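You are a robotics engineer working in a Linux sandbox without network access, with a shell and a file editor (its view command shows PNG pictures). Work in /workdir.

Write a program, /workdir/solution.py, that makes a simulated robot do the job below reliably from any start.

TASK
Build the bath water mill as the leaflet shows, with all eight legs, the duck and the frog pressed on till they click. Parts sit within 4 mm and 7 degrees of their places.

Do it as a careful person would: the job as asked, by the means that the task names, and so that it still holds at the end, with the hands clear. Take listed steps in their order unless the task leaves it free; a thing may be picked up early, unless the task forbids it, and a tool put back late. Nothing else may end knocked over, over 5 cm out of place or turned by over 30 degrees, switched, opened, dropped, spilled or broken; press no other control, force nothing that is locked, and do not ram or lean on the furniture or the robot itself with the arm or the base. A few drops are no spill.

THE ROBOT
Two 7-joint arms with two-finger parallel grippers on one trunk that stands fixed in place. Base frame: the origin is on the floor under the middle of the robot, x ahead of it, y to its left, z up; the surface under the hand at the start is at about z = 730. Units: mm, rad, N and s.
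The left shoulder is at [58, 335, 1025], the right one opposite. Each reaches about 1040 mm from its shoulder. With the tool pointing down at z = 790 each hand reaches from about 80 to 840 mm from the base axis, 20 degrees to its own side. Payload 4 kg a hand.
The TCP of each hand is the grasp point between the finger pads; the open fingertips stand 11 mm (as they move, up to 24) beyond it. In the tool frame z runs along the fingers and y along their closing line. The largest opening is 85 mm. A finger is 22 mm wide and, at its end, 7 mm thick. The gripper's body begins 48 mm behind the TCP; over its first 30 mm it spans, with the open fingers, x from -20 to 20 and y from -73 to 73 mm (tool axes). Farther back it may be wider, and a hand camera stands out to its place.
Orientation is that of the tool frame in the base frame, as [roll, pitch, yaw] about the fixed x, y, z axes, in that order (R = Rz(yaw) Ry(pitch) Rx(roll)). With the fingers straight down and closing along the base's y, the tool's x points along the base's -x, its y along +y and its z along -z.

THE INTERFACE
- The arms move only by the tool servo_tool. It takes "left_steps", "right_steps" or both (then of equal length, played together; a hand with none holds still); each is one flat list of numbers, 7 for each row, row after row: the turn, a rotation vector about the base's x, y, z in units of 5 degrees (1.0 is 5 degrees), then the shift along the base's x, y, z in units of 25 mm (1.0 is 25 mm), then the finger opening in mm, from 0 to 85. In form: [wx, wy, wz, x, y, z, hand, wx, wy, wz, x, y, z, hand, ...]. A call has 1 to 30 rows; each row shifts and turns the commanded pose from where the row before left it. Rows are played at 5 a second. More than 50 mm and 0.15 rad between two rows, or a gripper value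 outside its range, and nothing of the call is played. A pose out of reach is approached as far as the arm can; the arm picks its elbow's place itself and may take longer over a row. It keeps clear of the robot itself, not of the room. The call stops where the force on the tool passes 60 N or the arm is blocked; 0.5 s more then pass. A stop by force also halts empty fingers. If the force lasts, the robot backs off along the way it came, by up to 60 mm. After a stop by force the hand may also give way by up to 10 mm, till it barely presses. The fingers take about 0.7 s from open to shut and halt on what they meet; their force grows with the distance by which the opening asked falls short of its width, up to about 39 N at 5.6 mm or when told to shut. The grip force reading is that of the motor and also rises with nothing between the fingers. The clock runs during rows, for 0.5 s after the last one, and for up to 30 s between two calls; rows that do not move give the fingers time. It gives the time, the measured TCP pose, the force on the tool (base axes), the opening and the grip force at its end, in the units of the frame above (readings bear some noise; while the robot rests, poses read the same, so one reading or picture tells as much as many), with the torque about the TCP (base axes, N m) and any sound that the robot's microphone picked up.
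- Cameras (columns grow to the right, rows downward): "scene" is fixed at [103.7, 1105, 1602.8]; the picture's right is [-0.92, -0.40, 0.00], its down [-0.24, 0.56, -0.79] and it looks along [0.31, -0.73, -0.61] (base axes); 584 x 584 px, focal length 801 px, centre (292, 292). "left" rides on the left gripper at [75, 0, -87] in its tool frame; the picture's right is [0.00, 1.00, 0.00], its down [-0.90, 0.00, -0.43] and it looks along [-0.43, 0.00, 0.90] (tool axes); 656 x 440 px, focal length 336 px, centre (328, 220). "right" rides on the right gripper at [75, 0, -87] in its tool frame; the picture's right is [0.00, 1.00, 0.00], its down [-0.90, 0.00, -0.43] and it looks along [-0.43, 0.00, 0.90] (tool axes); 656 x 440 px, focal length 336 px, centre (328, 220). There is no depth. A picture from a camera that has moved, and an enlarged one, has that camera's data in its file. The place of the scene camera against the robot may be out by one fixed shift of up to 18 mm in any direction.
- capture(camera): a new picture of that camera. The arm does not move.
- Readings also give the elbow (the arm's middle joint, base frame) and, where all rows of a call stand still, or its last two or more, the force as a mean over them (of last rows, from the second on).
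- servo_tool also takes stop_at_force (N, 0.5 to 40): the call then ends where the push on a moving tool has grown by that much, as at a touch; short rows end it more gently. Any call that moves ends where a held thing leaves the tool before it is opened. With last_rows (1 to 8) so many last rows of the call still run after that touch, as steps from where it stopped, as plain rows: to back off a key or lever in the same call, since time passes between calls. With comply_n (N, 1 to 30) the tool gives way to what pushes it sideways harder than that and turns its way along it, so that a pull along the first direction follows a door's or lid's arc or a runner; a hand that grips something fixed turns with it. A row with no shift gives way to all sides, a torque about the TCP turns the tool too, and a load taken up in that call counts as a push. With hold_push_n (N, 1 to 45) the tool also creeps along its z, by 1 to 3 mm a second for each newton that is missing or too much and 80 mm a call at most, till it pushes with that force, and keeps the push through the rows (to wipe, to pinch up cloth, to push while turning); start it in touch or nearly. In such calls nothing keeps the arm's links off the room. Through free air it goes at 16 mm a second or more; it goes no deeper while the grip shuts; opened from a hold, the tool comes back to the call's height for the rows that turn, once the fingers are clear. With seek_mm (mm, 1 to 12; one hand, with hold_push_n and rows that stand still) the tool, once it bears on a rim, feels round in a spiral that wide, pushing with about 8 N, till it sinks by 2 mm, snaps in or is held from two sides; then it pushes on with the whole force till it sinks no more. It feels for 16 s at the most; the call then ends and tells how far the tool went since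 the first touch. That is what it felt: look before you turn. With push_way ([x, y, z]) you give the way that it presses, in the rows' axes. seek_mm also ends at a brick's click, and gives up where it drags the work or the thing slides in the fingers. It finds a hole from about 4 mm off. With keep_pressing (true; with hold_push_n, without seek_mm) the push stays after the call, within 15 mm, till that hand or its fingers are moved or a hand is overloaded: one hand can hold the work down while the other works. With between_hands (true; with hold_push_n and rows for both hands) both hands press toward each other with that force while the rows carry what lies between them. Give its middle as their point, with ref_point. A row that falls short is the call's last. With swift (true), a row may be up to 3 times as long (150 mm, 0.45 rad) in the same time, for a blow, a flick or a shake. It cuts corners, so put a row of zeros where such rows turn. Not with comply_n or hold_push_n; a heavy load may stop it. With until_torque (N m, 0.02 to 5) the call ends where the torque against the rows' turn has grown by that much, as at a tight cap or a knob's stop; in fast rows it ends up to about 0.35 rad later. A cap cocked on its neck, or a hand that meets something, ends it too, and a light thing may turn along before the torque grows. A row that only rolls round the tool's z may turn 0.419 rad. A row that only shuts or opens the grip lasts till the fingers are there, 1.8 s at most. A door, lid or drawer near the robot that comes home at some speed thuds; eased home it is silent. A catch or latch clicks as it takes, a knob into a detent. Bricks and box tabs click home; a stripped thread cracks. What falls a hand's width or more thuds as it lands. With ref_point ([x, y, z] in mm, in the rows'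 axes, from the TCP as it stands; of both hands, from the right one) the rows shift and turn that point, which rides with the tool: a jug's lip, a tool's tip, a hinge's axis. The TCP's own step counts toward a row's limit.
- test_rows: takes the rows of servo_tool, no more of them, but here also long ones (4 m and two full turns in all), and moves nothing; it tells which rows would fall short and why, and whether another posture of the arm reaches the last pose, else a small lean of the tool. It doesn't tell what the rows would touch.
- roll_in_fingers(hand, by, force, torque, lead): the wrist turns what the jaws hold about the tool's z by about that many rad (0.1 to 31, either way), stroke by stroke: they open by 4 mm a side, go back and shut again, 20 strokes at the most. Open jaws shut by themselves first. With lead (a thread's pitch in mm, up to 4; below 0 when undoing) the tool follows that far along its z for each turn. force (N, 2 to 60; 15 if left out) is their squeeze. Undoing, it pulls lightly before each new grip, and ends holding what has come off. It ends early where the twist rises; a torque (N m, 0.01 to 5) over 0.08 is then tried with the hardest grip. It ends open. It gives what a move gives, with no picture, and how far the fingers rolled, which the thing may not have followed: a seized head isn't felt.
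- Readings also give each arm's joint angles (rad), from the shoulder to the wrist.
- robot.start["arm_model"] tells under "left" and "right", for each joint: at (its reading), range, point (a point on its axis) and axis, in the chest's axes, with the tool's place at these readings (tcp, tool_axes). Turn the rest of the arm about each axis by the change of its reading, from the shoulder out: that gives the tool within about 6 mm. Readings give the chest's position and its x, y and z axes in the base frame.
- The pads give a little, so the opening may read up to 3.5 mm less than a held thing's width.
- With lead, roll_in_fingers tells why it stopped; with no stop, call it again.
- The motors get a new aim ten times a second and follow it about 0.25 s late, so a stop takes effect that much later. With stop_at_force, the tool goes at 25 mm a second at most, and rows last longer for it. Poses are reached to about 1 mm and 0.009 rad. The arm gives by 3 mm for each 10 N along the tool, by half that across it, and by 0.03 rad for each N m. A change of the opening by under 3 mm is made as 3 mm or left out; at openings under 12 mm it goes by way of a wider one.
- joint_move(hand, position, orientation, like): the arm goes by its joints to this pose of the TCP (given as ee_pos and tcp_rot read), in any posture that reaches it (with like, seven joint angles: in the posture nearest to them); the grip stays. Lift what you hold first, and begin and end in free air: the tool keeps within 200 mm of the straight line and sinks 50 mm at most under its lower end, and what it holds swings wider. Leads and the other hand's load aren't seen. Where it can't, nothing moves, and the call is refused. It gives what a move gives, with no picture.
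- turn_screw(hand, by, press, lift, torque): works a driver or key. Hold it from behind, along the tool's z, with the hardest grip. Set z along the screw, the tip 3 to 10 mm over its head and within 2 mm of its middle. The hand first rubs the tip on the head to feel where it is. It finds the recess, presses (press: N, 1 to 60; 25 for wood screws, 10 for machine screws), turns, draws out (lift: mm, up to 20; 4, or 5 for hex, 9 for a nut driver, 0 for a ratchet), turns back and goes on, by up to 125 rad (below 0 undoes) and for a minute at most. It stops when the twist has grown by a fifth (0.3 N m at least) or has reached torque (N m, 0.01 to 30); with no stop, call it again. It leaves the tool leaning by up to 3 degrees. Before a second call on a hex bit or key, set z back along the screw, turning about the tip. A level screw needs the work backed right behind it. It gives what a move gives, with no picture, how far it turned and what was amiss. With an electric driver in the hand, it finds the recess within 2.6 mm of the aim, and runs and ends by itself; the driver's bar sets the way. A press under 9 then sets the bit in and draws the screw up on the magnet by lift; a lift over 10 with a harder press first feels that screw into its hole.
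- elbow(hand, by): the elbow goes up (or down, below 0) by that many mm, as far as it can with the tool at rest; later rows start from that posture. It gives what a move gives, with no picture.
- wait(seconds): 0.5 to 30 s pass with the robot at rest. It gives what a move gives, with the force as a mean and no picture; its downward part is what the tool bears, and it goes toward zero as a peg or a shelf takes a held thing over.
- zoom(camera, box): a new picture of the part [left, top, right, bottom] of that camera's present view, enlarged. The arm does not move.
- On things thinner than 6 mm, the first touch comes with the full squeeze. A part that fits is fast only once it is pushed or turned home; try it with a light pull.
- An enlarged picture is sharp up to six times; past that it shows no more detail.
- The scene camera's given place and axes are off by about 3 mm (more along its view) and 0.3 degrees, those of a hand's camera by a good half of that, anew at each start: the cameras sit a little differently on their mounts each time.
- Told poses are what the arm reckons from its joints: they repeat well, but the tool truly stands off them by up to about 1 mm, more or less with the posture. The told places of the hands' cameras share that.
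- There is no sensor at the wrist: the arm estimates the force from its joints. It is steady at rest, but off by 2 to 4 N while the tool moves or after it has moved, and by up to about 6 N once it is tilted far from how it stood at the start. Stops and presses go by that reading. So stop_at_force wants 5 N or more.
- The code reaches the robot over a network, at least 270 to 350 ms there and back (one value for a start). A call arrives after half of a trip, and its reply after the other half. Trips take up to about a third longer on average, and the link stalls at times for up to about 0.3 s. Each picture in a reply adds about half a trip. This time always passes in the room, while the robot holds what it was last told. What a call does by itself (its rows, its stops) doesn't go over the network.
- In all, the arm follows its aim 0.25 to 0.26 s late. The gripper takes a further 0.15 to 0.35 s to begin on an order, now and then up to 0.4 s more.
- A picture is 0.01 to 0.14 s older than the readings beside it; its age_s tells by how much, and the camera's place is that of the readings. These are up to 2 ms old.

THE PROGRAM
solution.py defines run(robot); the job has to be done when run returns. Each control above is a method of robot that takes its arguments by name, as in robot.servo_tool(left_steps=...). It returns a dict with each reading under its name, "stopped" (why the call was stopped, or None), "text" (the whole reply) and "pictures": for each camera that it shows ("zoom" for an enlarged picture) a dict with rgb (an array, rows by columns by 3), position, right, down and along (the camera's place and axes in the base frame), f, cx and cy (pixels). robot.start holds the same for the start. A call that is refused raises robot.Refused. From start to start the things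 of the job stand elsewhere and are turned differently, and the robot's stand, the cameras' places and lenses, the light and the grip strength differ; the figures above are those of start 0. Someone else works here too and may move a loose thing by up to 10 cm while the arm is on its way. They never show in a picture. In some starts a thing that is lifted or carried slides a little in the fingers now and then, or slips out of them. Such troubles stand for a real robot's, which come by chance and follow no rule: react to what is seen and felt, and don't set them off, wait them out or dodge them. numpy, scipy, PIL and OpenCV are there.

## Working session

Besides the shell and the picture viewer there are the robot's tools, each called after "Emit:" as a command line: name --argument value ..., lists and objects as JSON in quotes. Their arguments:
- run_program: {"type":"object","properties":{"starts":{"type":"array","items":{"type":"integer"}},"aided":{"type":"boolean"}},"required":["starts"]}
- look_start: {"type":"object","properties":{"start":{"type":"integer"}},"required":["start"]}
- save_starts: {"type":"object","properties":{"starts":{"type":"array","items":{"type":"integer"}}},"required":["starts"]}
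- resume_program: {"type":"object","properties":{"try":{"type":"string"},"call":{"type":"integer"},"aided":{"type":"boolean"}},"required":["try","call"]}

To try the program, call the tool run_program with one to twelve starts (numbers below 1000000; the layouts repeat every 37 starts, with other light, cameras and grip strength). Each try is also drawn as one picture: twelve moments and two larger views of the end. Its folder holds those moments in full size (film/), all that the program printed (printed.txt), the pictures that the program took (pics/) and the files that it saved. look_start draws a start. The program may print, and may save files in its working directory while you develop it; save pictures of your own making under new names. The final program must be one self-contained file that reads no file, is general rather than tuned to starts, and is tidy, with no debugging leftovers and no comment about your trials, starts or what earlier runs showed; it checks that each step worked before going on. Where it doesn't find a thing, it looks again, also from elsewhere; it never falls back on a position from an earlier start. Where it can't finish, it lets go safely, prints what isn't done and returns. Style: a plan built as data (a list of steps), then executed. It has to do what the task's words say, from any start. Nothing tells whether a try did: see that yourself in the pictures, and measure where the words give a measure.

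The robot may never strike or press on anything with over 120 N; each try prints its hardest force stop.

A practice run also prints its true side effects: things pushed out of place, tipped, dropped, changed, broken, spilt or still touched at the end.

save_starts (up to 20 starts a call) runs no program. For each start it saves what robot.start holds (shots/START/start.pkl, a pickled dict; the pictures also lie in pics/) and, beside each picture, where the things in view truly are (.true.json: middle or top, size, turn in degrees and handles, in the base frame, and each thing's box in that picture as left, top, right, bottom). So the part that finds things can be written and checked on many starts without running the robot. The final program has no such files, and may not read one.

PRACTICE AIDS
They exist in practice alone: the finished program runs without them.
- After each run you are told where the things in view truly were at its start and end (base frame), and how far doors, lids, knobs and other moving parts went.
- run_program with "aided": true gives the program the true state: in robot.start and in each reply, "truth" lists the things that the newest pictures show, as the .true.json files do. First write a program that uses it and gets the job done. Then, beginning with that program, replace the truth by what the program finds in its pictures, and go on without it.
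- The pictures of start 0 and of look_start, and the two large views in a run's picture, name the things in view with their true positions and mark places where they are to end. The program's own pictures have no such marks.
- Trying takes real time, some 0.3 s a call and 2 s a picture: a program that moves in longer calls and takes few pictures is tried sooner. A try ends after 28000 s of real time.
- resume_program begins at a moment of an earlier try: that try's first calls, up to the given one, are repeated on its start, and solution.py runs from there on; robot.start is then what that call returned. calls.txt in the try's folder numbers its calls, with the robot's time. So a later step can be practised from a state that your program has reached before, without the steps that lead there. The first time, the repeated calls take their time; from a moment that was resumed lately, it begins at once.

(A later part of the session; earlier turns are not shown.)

```bash
cd /workdir && cat src/10_geom* src/20_shapes* src/30_vision*
```

```text
import contextlib
import copy
import functools
import itertools
from collections import Counter, namedtuple

import cv2
import numpy as np
from scipy import ndimage
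from scipy.spatial import ConvexHull
from scipy.spatial.transform import Rotation

# ---------------------------------------------------------------- geometry

EX, EY, EZ = np.eye(3)
TABLE = 730.0


def unit(v):
    v = np.asarray(v, float)
    return v / np.maximum(np.linalg.norm(v, axis=-1, keepdims=True), 1e-12)


def turn(axis, degrees):
    """Rotation matrices about an axis; degrees may be an array."""
    return Rotation.from_rotvec(np.radians(np.multiply.outer(degrees, unit(axis)))).as_matrix()


def log_rot(rot):
    return Rotation.from_matrix(rot).as_rotvec()


def exp_rot(vec):
    return Rotation.from_rotvec(vec).as_matrix()


def angle(a, b):
    """Angle between two directions in degrees."""
    return np.degrees(np.arccos(np.clip(np.sum(unit(a) * unit(b), -1), -1, 1)))


def align(a, b):
    """The least rotation that takes direction a to direction b."""
    return exp_rot(unit(np.cross(a, b) + 1e-12 * np.roll(a, 1)) * np.radians(angle(a, b)))


def pose(at=(0, 0, 0), rot=np.eye(3)):
    """Homogeneous transforms from positions and rotations (either may be a stack)."""
    at, rot = np.asarray(at, float), np.asarray(rot, float)
    out = np.zeros(np.broadcast_shapes(at.shape[:-1], rot.shape[:-2]) + (4, 4))
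    out[..., :3, :3], out[..., :3, 3], out[..., 3, 3] = rot, at, 1
    return out


def inverse(t):
    rot = np.swapaxes(t[..., :3, :3], -1, -2)
    return pose(-(rot @ t[..., :3, 3:])[..., 0], rot)


def apply(t, points):
    return np.asarray(points, float) @ np.swapaxes(t[..., :3, :3], -1, -2) + t[..., None, :3, 3]


def point(t, p):
    return t[..., :3, :3] @ np.asarray(p, float) + t[..., :3, 3]


def shifted(t, by):
    return pose(t[..., :3, 3] + by, t[..., :3, :3])


def turned(t, rot, about):
    return pose(rot @ (t[:3, 3] - about) + about, rot @ t[:3, :3])


def heading(v):
    return np.degrees(np.arctan2(v[..., 1], v[..., 0]))


def grid(*axes):
    return np.stack(np.meshgrid(*axes, indexing='ij'), -1).reshape(-1, len(axes)).astype(float)


def spins(axis, step):
    return pose(rot=turn(axis, np.arange(0, 360, step)))


def product(a, b):
    """Every transform of a times every transform of b."""
    return (a[:, None] @ b[None]).reshape(-1, 4, 4)


def apart(a, b):
    """Distance (mm) and angle (degrees) between poses."""
    trace = np.sum(a[..., :3, :3] * b[..., :3, :3], (-1, -2))
    return np.linalg.norm(a[..., :3, 3] - b[..., :3, 3], axis=-1), np.degrees(np.arccos(np.clip((trace - 1) / 2, -1, 1)))


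# ---------------------------------------------------------------- shapes

OTHER, WOOD, TAN, RED, PINK, ORANGE, YELLOW, GREEN, TEAL, BLUE, WHITE, DARK, RUST = range(13)
Solid = namedtuple('Solid', 'colour corners planes')


def lathe(profile, at=(0, 0, 0), stretch=(1, 1, 1), sides=32):
    """Corners of a convex solid of revolution about z, from (radius, height) pairs."""
    a = np.arange(sides) * 2 * np.pi / sides
    rings = [np.stack([r * np.cos(a), r * np.sin(a), np.full(sides, z)], 1) for r, z in profile]
    return np.concatenate(rings) * stretch + at


def rod(r, z0, z1, x=0, y=0, sides=32):
    return lathe([(r, z0), (r, z1)], (x, y, 0), sides=sides)


def ball(radii, at):
    a = np.radians(np.arange(-81, 82, 18))
    return lathe(zip(np.cos(a), np.sin(a)), at, radii, 16)


def stud(z, x=0, y=0):
    return lathe([(5, -1), (5, 9.4), (3.2, 11.5)], (x, y, z), sides=16)


def solid(colour, corners):
    return Solid(colour, corners, np.unique(ConvexHull(corners).equations.round(5), axis=0))


def beyond(planes, points):
    """How far points lie outside a convex solid (below 0: inside)."""
    return (points @ planes[:, :3].T + planes[:, 3]).max(-1)


def moved(part, t):
    normals = part.planes[:, :3] @ t[:3, :3].T
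    return Solid(part.colour, apply(t, part.corners), np.c_[normals, part.planes[:, 3] - normals @ t[:3, 3]])


def skin(part, spacing):
    """Points all over a convex solid's surface."""
    low, high = part.corners.min(0), part.corners.max(0)
    points = grid(*(np.linspace(a, b, int((b - a) / spacing) + 2) for a, b in zip(low, high)))
    points = points[np.abs(beyond(part.planes, points) - 0.15 * spacing) < 0.6 * spacing]
    for _ in range(3):
        gaps = points @ part.planes[:, :3].T + part.planes[:, 3]
        points = points - part.planes[gaps.argmax(1), :3] * gaps.max(1)[:, None]
    return points


class Shape:
    """Convex solids and round holes. A solid of colour -c hides things like one of c but has no outline."""

    def __init__(self, solids, holes=()):
        self.solids = [s if isinstance(s, Solid) else solid(*s) for s in solids]
        self.holes = list(holes)
        self.corners = np.concatenate([s.corners for s in self.solids])
        self.colour = self.solids[0].colour
        self.middle = (self.corners.min(0) + self.corners.max(0)) / 2
        self.reach = np.linalg.norm(self.corners - self.middle, axis=1).max()

    def beyond(self, points, where=np.eye(4)):
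        return np.min([beyond(moved(s, where).planes, points) for s in self.solids], 0)

    def skin(self):
        return np.concatenate([skin(s, 6) for s in self.solids])


def joined(members):
    """One shape from (shape, pose) pairs."""
    return Shape([moved(s, t) for shape, t in members for s in shape.solids],
                 [(c, apply(t, top), apply(t, bottom)) for shape, t in members for c, top, bottom in shape.holes])


BASE_TOP, LEG_LENGTH, BEAM_HEIGHT, DECK_THICKNESS, PEDESTAL, HOPPER_STEM, AXLE_SEAT = 16.5, 49.8, 23.2, 6.8, 24.5, 15, 16
SPAN, BEAM_GAP, NOTCH, HOPPER_HOLE, CENTRE_LINE = 95, 36, 42, 58, 20
CORNERS = [(x, y) for x in (-SPAN, SPAN) for y in (-BEAM_GAP, BEAM_GAP)]
FROG_STUD, LETTERING = (-50, -52), grid(np.arange(0, 81, 2), np.arange(-60, -49, 2), [BASE_TOP])


def base_shape():
    slab = np.concatenate([ball((5.6,) * 3, at) for at in grid((-114.4, 114.4), (-69.4, 69.4), (7.6, 10.8))])
    studs = [stud(BASE_TOP, x, y + CENTRE_LINE) for x, y in CORNERS] + [stud(BASE_TOP, *FROG_STUD)]
    return Shape([(TEAL, c) for c in [slab] + studs])


def leg_shape(colour):
    return Shape([(colour, rod(10.5, 0, LEG_LENGTH)), (colour, stud(LEG_LENGTH))])


def beam_shape():
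    solids = [grid((-SPAN, SPAN), (-9, 9), (0, 12)), grid((6 - NOTCH, NOTCH - 6), (-9, 9), (0, 23))]
    for side in (-1, 1):
        solids += [grid((side * (NOTCH + 6), side * SPAN), (-9, 9), (0, 23)),
                   rod(11, 0, BEAM_HEIGHT, side * SPAN), stud(BEAM_HEIGHT, side * SPAN)]
    return Shape([(YELLOW, c) for c in solids])


def wheel_shape(colour):
    solids = [(colour, rod(36, 15.4, 18)), (colour, rod(36, -18, -15.4)), (-colour, rod(35.2, -17, 17)),
              (colour, lathe([(6.5, -25.3), (8, -23.8), (8, 23.8), (6.5, 25.3)], sides=16)),
              (colour, lathe([(3.3, -50), (4, -49.3), (4, 49.3), (3.3, 50)], sides=16))]
    return Shape([(c, corners @ turn(EX, 90)) for c, corners in solids])


def deck_shape():
    holes = [(6, x, y) for x, y in CORNERS] + [(8.75, x, 0) for x in (-HOPPER_HOLE, HOPPER_HOLE)]
    return Shape([(WHITE, grid((-110, 110), (-49, 49), (0, DECK_THICKNESS))), (WHITE, rod(12, 1, PEDESTAL)),
                  (WHITE, stud(PEDESTAL))],
                 [(WHITE, *(lathe([(r, z)], (x, y, 0)) for z in (DECK_THICKNESS, 0))) for r, x, y in holes])


def hopper_shape():
    return Shape([(BLUE, lathe([(11.5, HOPPER_STEM), (27, 40), (27, 52)], sides=40)),
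                  (BLUE, lathe([(6, 0), (7.5, 1.8), (7.5, HOPPER_STEM + 1)], sides=20))])


def frog_shape():
    solids = [(GREEN, lathe([(14.3, 12.35), (17.07, 18.5), (16.07, 27.55), (9.05, 35)])), (GREEN, rod(15.8, 0, 11.8))]
    for y in (-7.03, 7.03):
        white = lathe([(3.6, 0), (3.1, 1.2), (2, 2.2)], sides=16)[:, (2, 0, 1)] + (10.05, y, 35.2)
        solids += [(GREEN, ball((5.36,) * 3, (6.05, y, 35.06))), (WHITE, white)]
    return Shape(solids)


def duck_shape():
    body = lathe([(10.6, 11.65), (15.8, 17.6), (16.25, 24.6), (8.1, 34.1)], stretch=(1.31, 1, 1), sides=16)
    return Shape([(YELLOW, body), (YELLOW, rod(14, 0, 11.2)), (YELLOW, ball((10.23,) * 3, (10.5, 0, 40.2))),
                  (YELLOW, ball((6.05, 5.2, 5.2), (-20.6, 0, 30.3))), (ORANGE, ball((6, 5, 2.8), (21, 0, 38.5)))])


def leg_board_shape():
    pegs = [rod(4.6, 7, 14, x, y, 12) for x in (-84, -28, 28, 84) for y in (-99, -44)]
    return Shape([(TAN, grid((-123, 123), (-128, 128), (0, 8)))] + [(-TAN, c) for c in pegs])


def wheel_board_shape():
    rests = [rod(13, 7, 26, x, -120, 16) for x in (-92, -2)]
    rests += [grid((x - 3, x + 3), (-15, 45), (7, 16)) for x in (-110, -64, 0, 44)]
    return Shape([(TAN, grid((-134.5, 134.5), (-160, 160), (0, 8)))] + [(-TAN, c) for c in rests])


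def leaflet_shape():
    sheet = [(x + d, y, z) for x, z in ((0, 1), (163, 261)) for y in (-196, 196) for d in (0, 3)]
    behind = [(x, side * y, z) for x, y, z in ((4, 195, 1), (167, 195, 261), (400, 380, 0)) for side in (-1, 1)]
    return Shape([(WHITE, np.array(sheet, float)), (-DARK, np.array(behind, float))])


def tip(opening):
    """How far the fingertips stand beyond the TCP."""
    return np.sqrt(57.15 ** 2 - (opening / 2 - 5) ** 2) - 32.1


def pad_corners(y, z):
    arc = np.radians(np.arange(0, 91, 22.5))
    profile = [(6.1 + 4.8 * np.cos(a), 4.8 * np.sin(a) - 4.8) for a in arc] + [(10.9, -37.5)]
    return np.array([(side * x, b, z + c) for side in (-1, 1) for x, c in profile for b in y])


@functools.lru_cache(None)
def gripper(width, gap=0):
    """The hand in the tool frame as (solid, coarseness), with each finger gap mm off a thing of that width."""
    y, z = width / 2 + gap, tip(width)
    link = [(y + 4, z - 37.5), (y + 31, z - 39), (y + 31, z - 50), (68, -72), (68, -88), (10, -88), (10, -60)]
    finger = [(pad_corners((y, y + 7), z), 1), (grid((-7.5, 7.5), (y + 7, y + 13.5), (z - 39, z - 6.5)), 1),
              (np.array([(x, b, c) for x in (-19.5, 19.5) for b, c in link]), 2)]
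    body = [(np.r_[grid((-20, 20), (-20, 20), [-48]), grid((-20, 20), (-42, 42), [-75])], 2),
            (lathe([(22, -78), (37.5, -90), (42, -140)], sides=12), 3), (grid((-54, -30), (-16, 16), (-127, -83)), 3),
            (np.r_[grid((69, 93), (-13, 13), (-111, -85)), grid((45, 80), (-13, 13), [-135])], 3),
            (grid((30, 80), (-45, 45), (-165, -135)), 4), (lathe([(48, -135), (55, -250), (68, -340)], sides=12), 6)]
    return [(solid(DARK, c * (1, side, 1)), k) for c, k in finger for side in (-1, 1)] + [(solid(DARK, c), k) for c, k in body]


# ---------------------------------------------------------------- pictures

WOOD_RGB = np.array([132.0, 98.0, 69.0])
HUES = {  # colour: hue from, hue to, least saturation
    WOOD: (12, 31, 0.25), TAN: (31, 42, 0.33), RED: (-4, 12, 0.4), PINK: (-50, -4, 0.2), ORANGE: (13, 31, 0.67),
    YELLOW: (41.5, 62, 0.52), GREEN: (68, 145, 0.25), TEAL: (168, 203, 0.25), BLUE: (207, 250, 0.28), RUST: (12, 20, 0.58)}
PAINTS = (RED, PINK, ORANGE, YELLOW, GREEN, TEAL, BLUE, RUST)
PASSES_FOR = np.eye(13, dtype=bool)  # rust is red that mirrors the wood, or orange in the shade
PASSES_FOR[RUST, [RED, ORANGE]] = True
MOUNT = pose((75, 0, -87.3), np.array([[0, 1, 0], [-0.9026, 0, -0.4304], [-0.4304, 0, 0.9026]]).T)
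Silhouette = namedtuple('Silhouette', 'colour corners normals offsets box faces')
Fit = namedtuple('Fit', 'pose share count drifts doubts', defaults=((), ()))


def wood_gain(pictures):
    """Channel gains that give the table top its usual colour."""
    rgb = np.concatenate([cv2.blur(p['rgb'], (5, 5))[::4, ::4].reshape(-1, 3) for p in pictures]).astype('f4')
    h, s, v = cv2.cvtColor(rgb[None] / 255, cv2.COLOR_RGB2HSV)[0].T
    wood = (h > 10) & (h < 48) & (s > 0.25) & (s < 0.67) & (v > 0.15)
    if wood.sum() < 200:
        return np.ones(3)
    return WOOD_RGB / rgb[wood & (h < np.percentile(h[wood], 70))].mean(0)


def camera_of(picture):
    return pose(picture['position'], np.array([picture[k] for k in ('right', 'down', 'along')], float).T)


class View:
    """One picture with its camera, and a colour class for each pixel. DARK means hidden, as by a finger."""

    def __init__(self, picture, camera, gain, dark=0.5):
        self.camera, self.f, self.centre = camera, picture['f'], np.array([picture['cx'], picture['cy']]) - 0.5
        self.rgb = cv2.GaussianBlur(picture['rgb'].astype('f4') * gain.astype('f4'), (0, 0), 0.7)
        self.size = np.array(self.rgb.shape[1::-1])
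        h, s, v = cv2.split(cv2.cvtColor(self.rgb / 255, cv2.COLOR_RGB2HSV))
        h = (h + 90) % 360 - 90
        label = np.zeros(h.shape, 'u1')
        for colour, (low, high, least) in HUES.items():
            label[(h >= low) & (h < high) & (s > least)] = colour
        label[(s < 0.24) & (v > 0.5)] = WHITE
        grey = ((s < 0.3) & (v < dark) & ~np.isin(label, PAINTS)) | (v < 0.06)
        label[cv2.morphologyEx(grey.astype('u1'), cv2.MORPH_OPEN, np.ones((5, 5), 'u1')) > 0] = DARK
        self.label = np.pad(label, 1, constant_values=DARK)
        self.known, self.hands, self.doubt = {}, [], None

    def shift(self, by):
        self.camera, self.known = shifted(self.camera, by), {}

    def pixels(self, local):
        return local[..., :2] * (self.f / np.maximum(local[..., 2:], 1e-3)) + self.centre

    def classes(self, uv):
        i = np.clip(uv + 1.5, 0, self.size + 1).astype(int)
        return self.label[i[..., 1], i[..., 0]]

    def at(self, points):
        return self.classes(self.pixels(apply(inverse(self.camera), points)))

    def covers(self, things):
        """The silhouettes of the hands and of these things, which may hide others."""
        keys = [(id(t.shape), t.pose.tobytes()) for t in things]
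        for key, thing in zip(keys, things):
                self.known[key] = silhouettes(thing.shape.solids, thing.pose, self)
        return self.hands + [s for key in keys for s in self.known[key]]


def before_camera(local, near=15.0):
    """Cuts a convex solid at the camera's near plane."""
    front = local[:, 2] > near
    if front.all() or not front.any():
        return local[front]
    a, b = local[front][:, None], local[~front][None]
    cut = a + (b - a) * (a[..., 2:] - near) / (a[..., 2:] - b[..., 2:])
    return np.concatenate([local[front], cut.reshape(-1, 3)])


def silhouette(view, colour, local, faces=None):
    """A convex solid's outline: its corners (camera frame) and the outward normals and offsets of its sides."""
    uv = view.pixels(local)
    order = cv2.convexHull(uv.astype('f4'), returnPoints=False)[:, 0]
    side = uv[np.roll(order, -1)] - uv[order]
    normals = unit(side[:, ::-1] * (1, -1))
    return Silhouette(colour, local[order], normals, np.sum(normals * uv[order], 1), (uv.min(0), uv.max(0)), faces)


def silhouettes(solids, where, view):
    to_camera, found = inverse(view.camera) @ where, []
    for part in solids:
        part = moved(part, to_camera)
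        local = before_camera(part.corners)
        if len(local) > 2:
            found.append(silhouette(view, part.colour, local, part.planes[part.planes[:, 3] > 0]))
    return [s for s in found if (s.box[1] > 0).all() and (s.box[0] < view.size).all()]


def along(outer, spacing):
    """Evenly spaced points on a silhouette, with its normals there."""
    side = np.roll(outer.corners, -1, 0) - outer.corners
    length = np.linalg.norm(side, axis=1) + 1e-9
    ends = np.cumsum(length)
    at = np.arange(spacing / 2, ends[-1], spacing)
    i = np.searchsorted(ends, at)
    return outer.corners[i] + side[i] * (1 - (ends[i] - at) / length[i])[:, None], outer.normals[i]


def uncovered(view, local, normal, colours, covers, alike=True):
    """Which outline points are neither behind a cover nor (with alike) against one of their own colour."""
    uv = view.pixels(local) + 2 * normal
    keep = np.all((uv > 5) & (uv < view.size - 6), 1)
    keep &= (view.classes(uv + normal) != DARK) | ((colours == WHITE) & (view.classes(uv - 5 * normal) != DARK))
    if not covers:
        return keep
    boxes = np.array([c.box for c in covers])
    near = np.all((uv > boxes[:, :1] - 2) & (uv < boxes[:, 1:] + 2), -1)
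    for k in np.flatnonzero((near & keep).any(1)):
        cover, test = covers[k], np.flatnonzero(near[k] & keep)
        outside = (uv[test] @ cover.normals.T - cover.offsets).max(1, initial=-1)
        same = (colours[test] == abs(cover.colour)) & alike
        keep[test[same & (outside < 0)]] = False
        test = test[~same & (outside < 1)]
        if len(test):
            keep[test] = (local[test] @ cover.faces[:, :3].T + cover.faces[:, 3]).max(1, initial=-9) > -0.3
    return keep


def outline(shape, where, view, covers=()):
    """The visible points of a shape's outline: camera-frame points, outward normals in the picture, colours."""
    spacing = np.clip(shape.reach / 22, 1.2, 3.0)
    own = silhouettes(shape.solids, where, view)
    found = [(*along(s, spacing), s.colour) for s in own if s.colour > 0]
    if not found:
        return np.zeros((0, 3)), np.zeros((0, 2)), np.zeros(0, int)
    local, normal = np.concatenate([f[0] for f in found]), np.concatenate([f[1] for f in found])
    colours = np.concatenate([np.full(len(f[0]), f[2]) for f in found])
    covers = own + list(covers)
    keep = uncovered(view, local, normal, colours, covers)
    pieces = [(local[keep], normal[keep], colours[keep])]
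    to_camera = inverse(view.camera) @ where
    for colour, top, bottom in shape.holes:
        top, bottom = apply(to_camera, top), apply(to_camera, bottom)
        if min(top[:, 2].min(), bottom[:, 2].min()) > 15:
            rim, out = along(silhouette(view, colour, top), spacing / 2)
            far = silhouette(view, colour, bottom)
            colours = np.full(len(rim), colour)
            keep = ((view.pixels(rim) - 2 * out) @ far.normals.T - far.offsets).max(1) < -2
            keep &= uncovered(view, rim, -out, colours, covers, alike=False)
            pieces.append((rim[keep], -out[keep], colours[keep]))
    return [np.concatenate(column) for column in zip(*pieces)]


def find_edges(view, uv, normal, colours, reach):
    """How many pixels outward the colour's edge lies from each point (NaN: none within reach)."""
    t = np.arange(-reach - 3, reach + 4)
    seen = view.classes(uv[:, None] + t[:, None] * normal[:, None])
    inside = np.cumsum(PASSES_FOR[seen, colours[:, None]], 1)
    inside = np.pad(inside, ((0, 0), (1, 0)))
    step = (2 * inside[:, 3:-3] - inside[:, :-6] - inside[:, 6:]) / 3
    at = t[2:-3] + 0.5
    best = np.argmax(np.where(step > 0.6, step - 0.6 * np.abs(at) / reach, -9), 1)
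    rows = np.arange(len(uv))
    valid = (step[rows, best] > 0.6) & ((seen[rows, best + 5] != DARK) | (colours == WHITE))
    fine = at[best][:, None] + np.arange(-3, 3.1, 0.5)
    spots = (uv[:, None] + fine[..., None] * normal[:, None]).astype('f4')
    rgb = cv2.remap(view.rgb, spots[..., 0], spots[..., 1], cv2.INTER_LINEAR, borderMode=cv2.BORDER_REPLICATE)
    way = unit(rgb[:, :2].mean(1) - rgb[:, -2:].mean(1))
    slope = np.maximum(np.sum((rgb[:, :-2] - rgb[:, 2:]) * way[:, None], -1), 0)
    slope = np.maximum(slope - 0.35 * slope.max(1, keepdims=True), 0) + 1e-6
    return np.where(valid, np.sum(slope * fine[:, 1:-1], 1) / slope.sum(1), np.nan)


def edge_terms(shape, where, view, covers, reach_mm):
    """The outline's misses in mm, their derivatives by a turn and a shift, pixel sizes, and its point count."""
    local, normal, colours = outline(shape, where, view, covers)
    if len(local) == 0:
        return np.zeros(0), np.zeros((0, 6)), np.zeros(0), 0
    scale = local[:, 2] / view.f
    reach = int(np.clip(reach_mm / np.median(scale), 2.5, 70))
    miss = find_edges(view, view.pixels(local), normal, colours, reach) * scale
    ok = ~np.isnan(miss)
    local, normal = local[ok], normal[ok]
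    way = np.c_[normal, -np.sum(normal * local[:, :2], 1) / local[:, 2]] @ view.camera[:3, :3].T
    arm = apply(view.camera, local) - point(where, shape.middle)
    return miss[ok], np.c_[np.cross(arm, way), way], scale[ok], len(ok)


COARSE, FINE = (9, 6, 4, 2.5, 1.5, 1, 0.8), (3, 2, 1.2, 0.8)
FREE = (30, 30, 30, 30, 30, 30)
FLAT = (0.1, 0.1, 20, 30, 30, 0.3)


def fit(shape, start, views, others=(), spread=FREE, reaches=COARSE, prior=None, axes=np.eye(3), slack=0.8, depth=0.012):
    """Moves a shape until its outline lies on its colours' edges; tells which share of the outline then does.

    spread: how far (degrees about, mm along the axes) it is expected to be from the prior pose.
    slack, depth: how far each view may be out, in mm (unless it has a doubt of its own) and along its sight, as a
    share of the distance. These drifts are estimated along with the pose; doubts are their covariances.
    """
    where, prior, axes = start, start if prior is None else prior, np.kron(np.eye(2), axes)
    stiff = axes @ np.diag(1 / (np.array(spread) * np.repeat([np.pi / 180, 1], 3)) ** 2) @ axes.T
    covers = [v.covers(others) for v in views]
    sights = [depth * (point(start, shape.middle) - v.camera[:3, 3]) for v in views]
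    firm = [np.linalg.inv((mm ** 2 * np.eye(3) if v.doubt is None else v.doubt) + np.outer(s, s))
            for v, s, mm in zip(views, sights, np.broadcast_to(slack, len(views)))]
    drifts = np.zeros((len(views), 3))
    for reach in reaches:
        terms = [edge_terms(shape, shifted(where, d), v, c, reach) for v, c, d in zip(views, covers, drifts)]
        terms = [(miss + slope[:, 3:] @ d, slope, scale, n) for (miss, slope, scale, n), d in zip(terms, drifts)]
        off = np.r_[log_rot(prior[:3, :3] @ where[:3, :3].T), point(prior, shape.middle) - point(where, shape.middle)]
        move = np.zeros(6)
        for band in (1.0, 0.25, 0.1):
            lhs, rhs, parts = stiff, stiff @ off, []
            for (miss, slope, scale, _), drift, hold in zip(terms, drifts, firm):
                rest = miss - slope @ move - slope[:, 3:] @ drift
                noise = 0.5 * scale + 0.06
                weight = 1 / (1 + (rest / np.maximum(band * reach, noise)) ** 2) ** 2
                weight /= 4 * noise ** 2 + (0.4 * max(reach - 1.5, 0)) ** 2
                h, g = slope.T @ (slope * weight[:, None]), slope.T @ (weight * miss)
                give = np.linalg.inv(h[3:, 3:] + hold)
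                lhs, rhs = lhs + h - h[:, 3:] @ give @ h[3:], rhs + g - h[:, 3:] @ give @ g[3:]
                parts.append((give, h, g))
            move = np.linalg.solve(lhs, rhs)
            drifts = [give @ (g[3:] - h[3:] @ move) for give, h, g in parts]
        where = shifted(turned(where, exp_rot(move[:3]), point(where, shape.middle)), move[3:])
    hits = sum(np.sum(np.abs(miss - slope @ move - slope[:, 3:] @ d) < np.maximum(0.6, 0.9 * scale))
               for (miss, slope, scale, _), d in zip(terms, drifts))
    count = sum(t[3] for t in terms)
    return Fit(where, hits / (count + 5), count, drifts, [give for give, _, _ in parts])


def camera_mount(picture):
    """Where a hand camera truly sits in the tool frame, from how it sees its own open finger pads."""
    solids = []
    for side in (-1, 1):
        solids += [(DARK, pad_corners((side * 42.5, side * 49), 10.7) + (0.3, 0, 0)),
                   (-DARK, grid((-10, 10), (side * 46.5, side * 57.5), (-45, 6))),
                   (-DARK, grid((-20, 20), (side * 38.5, side * 57.5), (-45, -24)))]
    found = fit(Shape(solids), pose(), [View(picture, MOUNT, wood_gain([picture]), dark=0.58)],
                spread=(0.01, 0.01, 0.01, 3, 3, 3), reaches=(5, 3, 2, 1, 0.8, 0.8), slack=0.01, depth=0)
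    return shifted(MOUNT, -found.pose[:3, 3])
```

```bash
cd /workdir && cat src/33* src/35* src/40* src/42* src/44*
```

```text
# ---------------------------------------------------------------- kinds of things

ONCE, HALF_TURNS, ROUND = pose()[None], spins(EZ, 180), spins(EZ, 15)


class Kind:
    """What is known about a kind of thing."""

    def __init__(self, name, shape, twins=ONCE, lookalikes=(), tumbled=0.0, headings=(0, 360), sure=0.8):
        self.name, self.shape = name, shape
        self.twins = twins  # turns that leave it the same
        self.lookalikes = lookalikes  # turns and slides that leave its outline much the same
        self.tumbled = tumbled  # how likely it is not to stand upright; 0: it lies flat on the table
        self.headings, self.sure = headings, sure

    def alike(self, a, b, mm, degrees):
        far = np.linalg.norm(point(a, self.shape.middle) - point(b, self.shape.middle))
        return far < mm and apart(a @ self.twins, b)[1].min() < degrees


class Thing:
    def __init__(self, kind, where=None):
        self.kind, self.shape, self.pose = kind, kind.shape, where
        self.step = None  # the step of the plan that has put it on the mill
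        self.clicked = False

    @property
    def middle(self):
        return point(self.pose, self.shape.middle)


def slides(axis, *distances):
    return [pose(side * mm * axis) for mm in distances for side in (-1, 1)]


def leg_kind(name, colour):
    return Kind(name, leg_shape(colour), ROUND, [pose((0, 0, LEG_LENGTH), turn(EX, 180)), *slides(EZ, 15)], 0.9)


def wheel_kind(name, colour):
    return Kind(name, wheel_shape(colour), product(HALF_TURNS, spins(EY, 15)), tumbled=0.3)


LEAFLET = Kind('leaflet', leaflet_shape(), headings=(-30, 30), sure=0.6)
LEG_BOARD = Kind('leg board', leg_board_shape(), headings=(-125, -55), sure=0.5)
WHEEL_BOARD = Kind('wheel board', wheel_board_shape(), headings=(-125, -55), sure=0.5)
BASE = Kind('base', base_shape(), HALF_TURNS)
RED_LEG, GREEN_LEG = leg_kind('red leg', RED), leg_kind('green leg', GREEN)
BEAM = Kind('beam', beam_shape(), HALF_TURNS, slides(EX, 20, 40, 60, 80), tumbled=0.3)
ORANGE_WHEEL, PINK_WHEEL = wheel_kind('orange wheel', ORANGE), wheel_kind('pink wheel', PINK)
DECK = Kind('deck', deck_shape(), HALF_TURNS, slides(EX, 20, 40, 60) + slides(EY, 20), tumbled=0.1, sure=0.7)
HOPPER = Kind('hopper', hopper_shape(), ROUND, tumbled=0.7)
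FROG = Kind('frog', frog_shape(), lookalikes=spins(EZ, 40)[1:], tumbled=0.7, sure=0.75)
DUCK = Kind('duck', duck_shape(), tumbled=0.8)


# ---------------------------------------------------------------- finding things

RANDOM = np.random.default_rng(0)


def spread_out(points, count):
    """An evenly spread choice of points."""
    chosen, gap = [], np.full(len(points), np.inf)
    for _ in range(count):
        chosen.append(points[gap.argmax()])
        gap = np.minimum(gap, np.linalg.norm(points - chosen[-1], axis=1))
    return np.array(chosen)


@functools.lru_cache(None)
def probes(kind):
    """Points inside a thing and points round it; for what lies flat, just above the table."""
    low, high = kind.shape.corners.min(0) - 12, kind.shape.corners.max(0) + 12
    if not kind.tumbled:
        low[2], high[2], high[0] = 6, 6, min(high[0], 150)
    points = RANDOM.uniform(low, high, (12000, 3))
    gap = kind.shape.beyond(points)
    return spread_out(points[gap < np.median(gap[gap < 0]) / 2], 50), spread_out(points[(gap > 5) & (gap < 10)], 50)


class Votes:
    """What colours a set of views sees at each point of a lattice over the table."""
    STEP, LOW, SPREAD = 4.0, np.array([170.0, -620.0, TABLE - 2]), (860, 1360)

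    def __init__(self, views, height):
        self.size = (np.array([*self.SPREAD, height]) / self.STEP).astype(int)
        self.points = (grid(*map(np.arange, self.size)) * self.STEP + self.LOW).astype('f4')
        self.views = [copy.copy(v) for v in views]
        self.labels = np.stack([v.at(self.points) for v in views])
        self.open = np.ones(self.size, bool)
        self.open[[0, -1]] = self.open[:, [0, -1]] = self.open[:, :, [0, -1]] = False

    def share(self, *colours):
        """The share of the views that see one of these colours, among those that see the point at all."""
        some = np.flatnonzero(np.any([(self.labels == c).any(0) for c in colours], 0) & self.open.ravel())
        labels = np.stack([v.at(self.points[some]) for v in self.views])
        share = np.zeros(self.size, 'f4')
        share.flat[some] = np.isin(labels, colours).sum(0) / np.maximum(np.sum(labels != DARK, 0), 2)
        return share

    def table(self):
        """The part of the table top that is in view, as a prism."""
        labels = self.labels[:, 1::self.size[2]]
        wood = np.isin(labels, (WOOD, TAN, *PAINTS)).sum(0) > 0.7 * np.sum(labels != DARK, 0)
        wood = ndimage.binary_opening(wood.reshape(self.size[:2]), iterations=3)
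        patches = ndimage.label(wood)[0]
        cells = np.argwhere(patches == np.bincount(patches[wood], minlength=1).argmax())
        corners = cells[ConvexHull(cells).vertices] * self.STEP + self.LOW[:2]
        return solid(WOOD, np.array([(*c, z) for c in corners for z in (0, 3000)]))

    def keep_over(self, table):
        self.open &= (beyond(table.planes, self.points[::self.size[2]]) < 15).reshape(*self.size[:2], 1)

    def strike_out(self, thing):
        """Takes a known thing's room and pixels out of the vote."""
        corners = apply(thing.pose, thing.shape.corners)
        low, high = (np.clip((c - self.LOW) / self.STEP, 0, self.size).astype(int)
                     for c in (corners.min(0), corners.max(0) + 2 * self.STEP))
        box = tuple(map(slice, low, high))
        self.open[box] &= thing.shape.beyond(self.points.reshape(*self.size, 3)[box], thing.pose) > 1
        for view in self.views if thing.shape.colour != TAN else ():
            mask = np.zeros(view.label.shape, 'u1')
            for s in silhouettes(thing.shape.solids, thing.pose, view):
                cv2.fillConvexPoly(mask, np.clip(view.pixels(s.corners) + 1.5, -2e4, 2e4).astype('i4'), 1)
            mask = (cv2.dilate(mask, np.ones((7, 7), 'u1')) > 0) & (view.label == thing.shape.colour)
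            view.label = np.where(mask, np.uint8(DARK), view.label)

    def guesses(self, kind, count):
        """Poses at which a kind's shape is filled with its colour and not surrounded by it, best first."""
        inner, outer = probes(kind)
        support = self.share(kind.shape.colour) ** 2
        if not kind.tumbled:
            support = ndimage.uniform_filter(self.share(kind.shape.colour) - self.share(WOOD), (3, 3, 1))
        support = support.ravel()
        strong = np.flatnonzero(support > 0.3)
        if len(strong) < 10:
            return []
        spots, weights = np.r_[inner, outer].astype('f4'), np.repeat([1 / len(inner), -0.5 / len(outer)], 50)
        strides = np.array([self.size[1] * self.size[2], self.size[2], 1])

        def score(poses):
            cells = apply((pose(0.5 - self.LOW / self.STEP, np.eye(3) / self.STEP) @ poses).astype('f4'), spots)
            return support[np.clip(cells.astype('i4'), 0, self.size - 1) @ strides] @ weights

        n = 12000
        rot = turn(EZ, RANDOM.uniform(*kind.headings, n))
        tumbled = RANDOM.random(n) < kind.tumbled
        rot[tumbled] = Rotation.random(n, RANDOM).as_matrix()[tumbled]
        at = self.points[RANDOM.choice(strong, n)] - (rot @ inner[RANDOM.integers(50, size=n), :, None])[..., 0]
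        loose = np.array([1, 1, 1, 1, 1, 1] if kind.tumbled else [0, 0, 1, 1, 1, 0])
        at[:, 2] = at[:, 2] if kind.tumbled else TABLE
        poses = pose(at, rot)
        poses = poses[np.argsort(-score(poses))[:50]]
        for size in np.geomspace(np.clip(kind.shape.reach / 8, 5, 16), 1.2, 12):
            steps = RANDOM.normal(size=(len(poses), 24, 6)) * loose * size * np.repeat([1.2 / kind.shape.reach, 1], 3)
            steps[:, 0] = 0
            rot = exp_rot(steps[..., :3].reshape(-1, 3)).reshape(-1, 24, 3, 3) @ poses[:, None, :3, :3]
            tries = pose(point(poses, kind.shape.middle)[:, None] + steps[..., 3:] - rot @ kind.shape.middle, rot)
            scores = score(tries)
            poses = tries[np.arange(len(tries)), scores.argmax(1)]
        chosen = []
        for where in poses[np.argsort(-scores.max(1))]:
            if len(chosen) < count and not any(kind.alike(where, other, 8, 30) for other in chosen):
                chosen.append(where)
        return chosen


def seeing(views, kind, where):
    """The views that show some of a thing."""
    spots = apply(where, probes(kind)[0])
    return [v for v in views if np.mean(v.at(spots) != DARK) > 0.15]


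def oddness(shape, where, others):
    """A penalty for poses that are sunk into the table or into other things, or upside down."""
    corners, middle = apply(where, shape.corners), point(where, shape.middle)
    sunk = [TABLE - corners[:, 2].min()]
    sunk += [-t.shape.beyond(corners, t.pose).min() for t in others if shape.reach < 40
             and t.shape.colour != TAN and np.linalg.norm(t.middle - middle) < shape.reach + t.shape.reach]
    return 0.04 * max(0, max(sunk) - 2.5) + 0.06 * (where[2, 2] < -0.8)


def refine(kind, where, views, others, reaches=COARSE, spread=FREE):
    """The best outline fit near a pose, also trying the poses that look much the same."""
    views = seeing(views, kind, where)

    def tried(start):
        found = fit(kind.shape, start, views, others, spread if kind.tumbled else FLAT, reaches)
        return found._replace(share=found.share - oddness(kind.shape, found.pose, others))

    def worth(found):
        return found.share * (found.count + 1) ** 0.3

    best = tried(where)
    for _ in range(3 if len(kind.lookalikes) else 0):
        if best.share < 0.25 or (best.share > 0.88 and len(kind.twins) > 1):
            break
        rival = max((tried(best.pose @ t) for t in kind.lookalikes), key=worth)
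        if worth(rival) < 1.02 * worth(best):
            break
        best = rival
    return best


def search(kind, votes, views, others):
    """The best fit of a kind of thing anywhere in the views, or None."""
    best = Fit(None, kind.sure / 2, 0)
    for _ in range(3):
        for where in votes.guesses(kind, 6):
            found = refine(kind, where, views, others)
            if found.count > 30 and found.share > best.share:
                best = found
            if best.share > kind.sure:
                return best
        if best.share > 0.75 * kind.sure:
            break
    return best if best.count else None


def front_forward(where, views):
    """Turns the base's pose round if its lettering is on the other side."""
    ways = [where, where @ pose(rot=turn(EZ, 180))]
    return max(ways, key=lambda t: sum(np.sum(v.at(apply(t, LETTERING)) == WHITE) for v in views))


# ---------------------------------------------------------------- arm kinematics

SWIVELS = np.radians(np.arange(-105, 106, 15))


def zyz(rot):
    """Euler angles about z, y, z with the middle one positive."""
    return np.stack([np.arctan2(rot[..., 1, 2], rot[..., 0, 2]), np.arccos(np.clip(rot[..., 2, 2], -1, 1)),
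                     np.arctan2(rot[..., 2, 1], -rot[..., 2, 0])], -1)


class Chain:
    """One arm as a ball-jointed shoulder, an elbow and a ball-jointed wrist."""

    def __init__(self, model, chest):
        self.at, self.limits = np.array(model['at']), np.array(model['range'])
        self.points, self.axes = apply(chest, model['point']), unit(model['axis']) @ chest[:3, :3].T
        self.tool = chest @ pose(model['tcp'], np.array(model['tool_axes']).T)
        links = self.links(np.zeros(7))
        self.signs = np.array([np.sign((links[i, :3, :3] @ self.axes[i])[2 - i % 2]) for i in range(7)])
        self.tool_at_zero = (links[6] @ self.tool)[:3, :3]
        self.shoulder = self.points[1]
        self.upper = np.linalg.norm(self.points[3] - self.points[1])
        self.fore = np.linalg.norm(self.points[5] - self.points[3])
        self.hand = np.linalg.norm(self.tool[:3, 3] - self.points[5])

    def links(self, q):
        """How each link has moved from the start, for joint angles q."""
        out, total = [], np.eye(4)
        for i in range(7):
            rot = exp_rot(np.multiply.outer(q[..., i] - self.at[i], self.axes[i]))
            total = total @ pose(self.points[i] - rot @ self.points[i], rot)
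            out.append(total)
        return np.stack(out, -3)

    def forward(self, q):
        """Tool pose, elbow and wrist for joint angles q."""
        links = self.links(q)
        return (links[..., 6, :, :] @ self.tool, point(links[..., 3, :, :], self.points[3]),
                point(links[..., 5, :, :], self.points[5]))

    def postures(self, tools):
        """For n tool poses, a posture for each swivel: joint angles, room to limits and stretched joints, elbows."""
        wrist = tools[:, :3, 3] - self.hand * tools[:, :3, 2] - self.shoulder
        span = np.linalg.norm(wrist, axis=1)[:, None, None]
        line = unit(wrist)[:, None]
        up = unit(EZ - line * line[..., 2:])
        out = up * np.cos(SWIVELS)[:, None] + np.cross(line, up) * np.sin(SWIVELS)[:, None]
        lean = np.clip((self.upper ** 2 + span ** 2 - self.fore ** 2) / (2 * self.upper * span), -1, 1)
        upper = line * lean + out * np.sqrt(1 - lean ** 2)
        fore, hinge = unit(wrist[:, None] - self.upper * upper), np.cross(out, line)
        frames = [np.stack([np.cross(hinge, z), hinge, z], -1) for z in (upper, fore)]
        rest = np.swapaxes(frames[1], -1, -2) @ (tools[:, None, :3, :3] @ self.tool_at_zero.T)
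        q = np.concatenate([zyz(frames[0]), np.radians(angle(upper, fore))[..., None], zyz(rest)], -1)
        q = (q * self.signs + np.pi) % (2 * np.pi) - np.pi
        room = np.minimum(q - self.limits[:, 0], self.limits[:, 1] - q)
        room[..., 1::2] = np.minimum(room[..., 1::2], np.abs(q[..., 1::2]) - (0.05, 0.25, 0.1))
        return q, room.min(-1), self.shoulder + self.upper * upper

    def bones(self, tools, elbows):
        """Points along the arm, from the middle of the upper arm to the TCP."""
        tcp = tools[..., :3, 3]
        joints = np.stack([(self.shoulder + elbows) / 2, elbows, tcp - self.hand * tools[..., :3, 2], tcp], -2)
        return np.stack([np.interp(np.arange(10) / 3, range(4), row) for row in np.eye(4)], 1) @ joints


# ---------------------------------------------------------------- keeping clear

ROOMY = 4.5
Skin = namedtuple('Skin', 'points coarseness')


@functools.lru_cache(None)
def hand_skin(width, gap=0):
    pieces = [(skin(part, 4 * k), k) for part, k in gripper(width, gap)]
    return Skin(np.concatenate([p for p, _ in pieces]), np.concatenate([np.full(len(p), k) for p, k in pieces]))


class Relief:
    """The height of all that stands on the table, a cell to the mm, grown sideways by each of some margins."""
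    LOW, SIZE = np.array([0, -850]), np.array([1300, 1700])
    MARGINS = np.array([0, 1, 2, 3, 4, 6, 9, 13, 19, 27], 'f4')

    def __init__(self, things):
        top = np.full(self.SIZE, TABLE, 'f4')
        for thing in things:
            for box, heights in self.patches(thing.shape, thing.pose.tobytes()):
                np.maximum(top[box], heights, out=top[box])
        self.layers = np.empty((len(self.MARGINS), top.size), 'f4')
        for margin in range(int(self.MARGINS[-1]) + 1):
            self.layers[self.MARGINS == margin] = top.ravel()
            top = cv2.dilate(top, cv2.getStructuringElement((cv2.MORPH_RECT, cv2.MORPH_CROSS)[margin % 2], (3, 3)))

    @classmethod
    @functools.lru_cache(60)
    def patches(cls, shape, where):
        found = []
        for part in shape.solids:
            part = moved(part, np.frombuffer(where).reshape(4, 4))
            cells = part.corners[:, :2] - cls.LOW
            low, high = np.clip([cells.min(0), cells.max(0) + 2], 0, cls.SIZE).astype(int)
            x, y = np.ogrid[low[0]:high[0], low[1]:high[1]]
            footprint, heights = np.zeros(high - low, 'u1'), np.full(high - low, part.corners[:, 2].max(), 'f4')
            if footprint.size:
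                cv2.fillConvexPoly(footprint, cv2.convexHull((16 * (cells - low)[:, ::-1]).astype('i4')), 1, shift=4)
                for a, b, c, d in part.planes[part.planes[:, 2] > 0.15]:
                    np.minimum(heights, -(a * (x + cls.LOW[0]) + d) / c - b * (y + cls.LOW[1]) / c, out=heights)
                found.append((tuple(map(slice, low, high)), heights * footprint))
        return found

    def cells(self, points):
        x, y = (np.clip(points[..., i] + (0.5 - self.LOW[i]), 0, self.SIZE[i] - 1).astype('i4') for i in (0, 1))
        return x * int(self.SIZE[1]) + y

    def height(self, points):
        return self.layers[0][self.cells(points)]

    def clearance(self, poses, body):
        """How far a body keeps off everything at each pose, in mm for each unit of its coarseness, up to ROOMY."""
        out = np.full(len(poses), ROOMY)
        points, wanted = body.points.astype('f4'), (ROOMY * body.coarseness).astype('f4')
        for first in range(0, len(poses), 200):
            at = apply(poses[first:first + 200].astype('f4'), points)
            cells = self.cells(at)
            i, k = np.nonzero(2 * (at[..., 2] - self.layers[-1][cells]) < wanted)
            room = np.minimum(self.MARGINS[:, None], 2 * (at[i, k, 2] - self.layers[:, cells[i, k]])).max(0)
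            np.minimum.at(out, first + i, room / body.coarseness[k])
        return out


# ---------------------------------------------------------------- ways to hold the parts

Grasps = namedtuple('Grasps', 'pose width cost firm')
Handling = namedtuple('Handling', 'grasps axis rests rise flat')


def pinches(width, close, spots, leans, depths, toward=-EZ, turns=ONCE, cost=0.0, firm=True):
    """Tool poses in a part's frame. The fingers point along toward, leant about their closing line, and their tips
    pass a spot by some depth. Later spots cost more. Only a firm grasp serves to fit the part."""
    found = []
    for (k, spot), lean, depth, y, t in itertools.product(enumerate(spots), leans, depths, (close, -close), turns):
        z = turn(close, lean) @ toward
        tool = t @ pose(spot + (depth - tip(width)) * z, np.array([np.cross(y, z), y, z]).T)
        found.append((tool, width, cost + 0.15 * k + 0.15 * (max(depths) - depth), firm))
    return found


def handling(found, axis=None, lying=(), rise=15, flat=True):
    """axis: the grasps go all round it. lying: leans about x at which the part rests, besides upright.
    rise: how far above its seat the part is still free of it. flat: the pads square it up."""
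    return Handling(Grasps(*map(np.array, zip(*found))), axis, turn(EX, np.array([0, *lying])), rise, flat)


def on_axis(*heights):
    return np.outer(heights, EZ)


def duck_pinches(spin):
    """Grasps across the oval body of a duck that has toppled."""
    close = turn(EZ, spin) @ EX
    return pinches(2 * round(np.linalg.norm(close * (21.6, 16.2, 0))), close, on_axis(21), (50, 60, 72, 90, 125), (3.5, 7), firm=False)


LEG_HANDLING = handling(
    pinches(21, EX, on_axis(34, 41), (0, 15, 30), (8,))
    + pinches(21, EX, on_axis(30, 38, 22, 45, 14), (35, 45, 55, 65), (1.5, 4, 7))
    + pinches(21, EX, on_axis(26, 38, 14, 47, 3), (75, 90, 110, 130, 155), (4, 7.5), firm=False)
    + pinches(61, EZ, on_axis(30.5), (0,), (6, 8.5), EY, cost=1, firm=False), EZ, [90])
WHEEL_HANDLING = handling(
    pinches(36, EY, on_axis(22), (0,), (2, 7))
    + pinches(72, EX, [16.7 * EY], (-30, -45, -60), (8,), cost=1, firm=False), EY, rise=18)
HANDLING = {
    RED_LEG: LEG_HANDLING, GREEN_LEG: LEG_HANDLING, ORANGE_WHEEL: WHEEL_HANDLING, PINK_WHEEL: WHEEL_HANDLING,
    BEAM: handling(pinches(18, EY, grid((0, -18, 18, -66, 66), [0], [12]), (-40, -25, -12, 0, 12, 25, 40), (1, 4, 8))
                   + pinches(72, EX, [np.array([0, -9, 23])], (35, 45, 55), (4, 5.5), cost=1, firm=False), lying=[90]),
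    DECK: handling(pinches(24, EX, on_axis(17), (0, 12, 24, 36, 48), (0, 2.5, 5, 7), turns=spins(EZ, 30)[:6]), EZ),
    HOPPER: handling(pinches(54, EX, on_axis(45), (0, 15, 30, 45), (8, 12))
                     + pinches(54, EX, on_axis(45), (60, 75, 95, 115, 135), (2, 6, 10), firm=False), EZ, [67], 19),
    FROG: handling(pinches(34, EX, on_axis(21), (0, 14, 18, 23, 30), (7,), turns=spins(EZ, 20))
                   + pinches(34, EX, on_axis(21), (42, 58, 90, 125), (8,), turns=spins(EZ, 30), firm=False), EZ, [90], flat=False),
    DUCK: handling(pinches(32, EY, on_axis(22), (-45, -30, -15, 0, 15, 30, 45), (3, 5, 9))
                   + [grasp for spin in range(0, 360, 15) for grasp in duck_pinches(spin)], None, [90, -90], flat=False),
}


def levelling(kind, where):
    """The turn about a round part's axis that lays its x level."""
    axis = HANDLING[kind].axis
    turns = ONCE if axis is None else spins(axis, 1)
    return turns[np.abs((where @ turns)[:, 2, 0]).argmin()]


def pinched(kind, grip, meant):
    """A part's pose in the tool frame once the fingers have centred it and squared it up as the grasp meant."""
    where = grip
    if HANDLING[kind].flat:
        axis = HANDLING[kind].axis
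        side = meant[1, :3]
        if axis is not None and abs(side @ axis) < 0.5:
            along = grip[:3, :3] @ axis
            where = turned(grip, align(along, along * (1, 0, 1)), 20 * EZ)
        else:
            where = turned(grip, align(grip[:3, :3] @ side, EY), 20 * EZ)
    return shifted(where, (point(meant, kind.shape.middle) - point(where, kind.shape.middle)) * EY)


def nearest_twin(kind, target, where):
    """The pose nearest to where in which the part would be the same as at the target."""
    twins = target @ kind.twins
    twin = twins[apart(twins, where)[1].argmin()]
    if len(twins) <= 2:
        return twin
    axis = HANDLING[kind].axis
    return pose(twin[:3, 3], align(where[:3, :3] @ axis, twin[:3, :3] @ axis) @ where[:3, :3])
```

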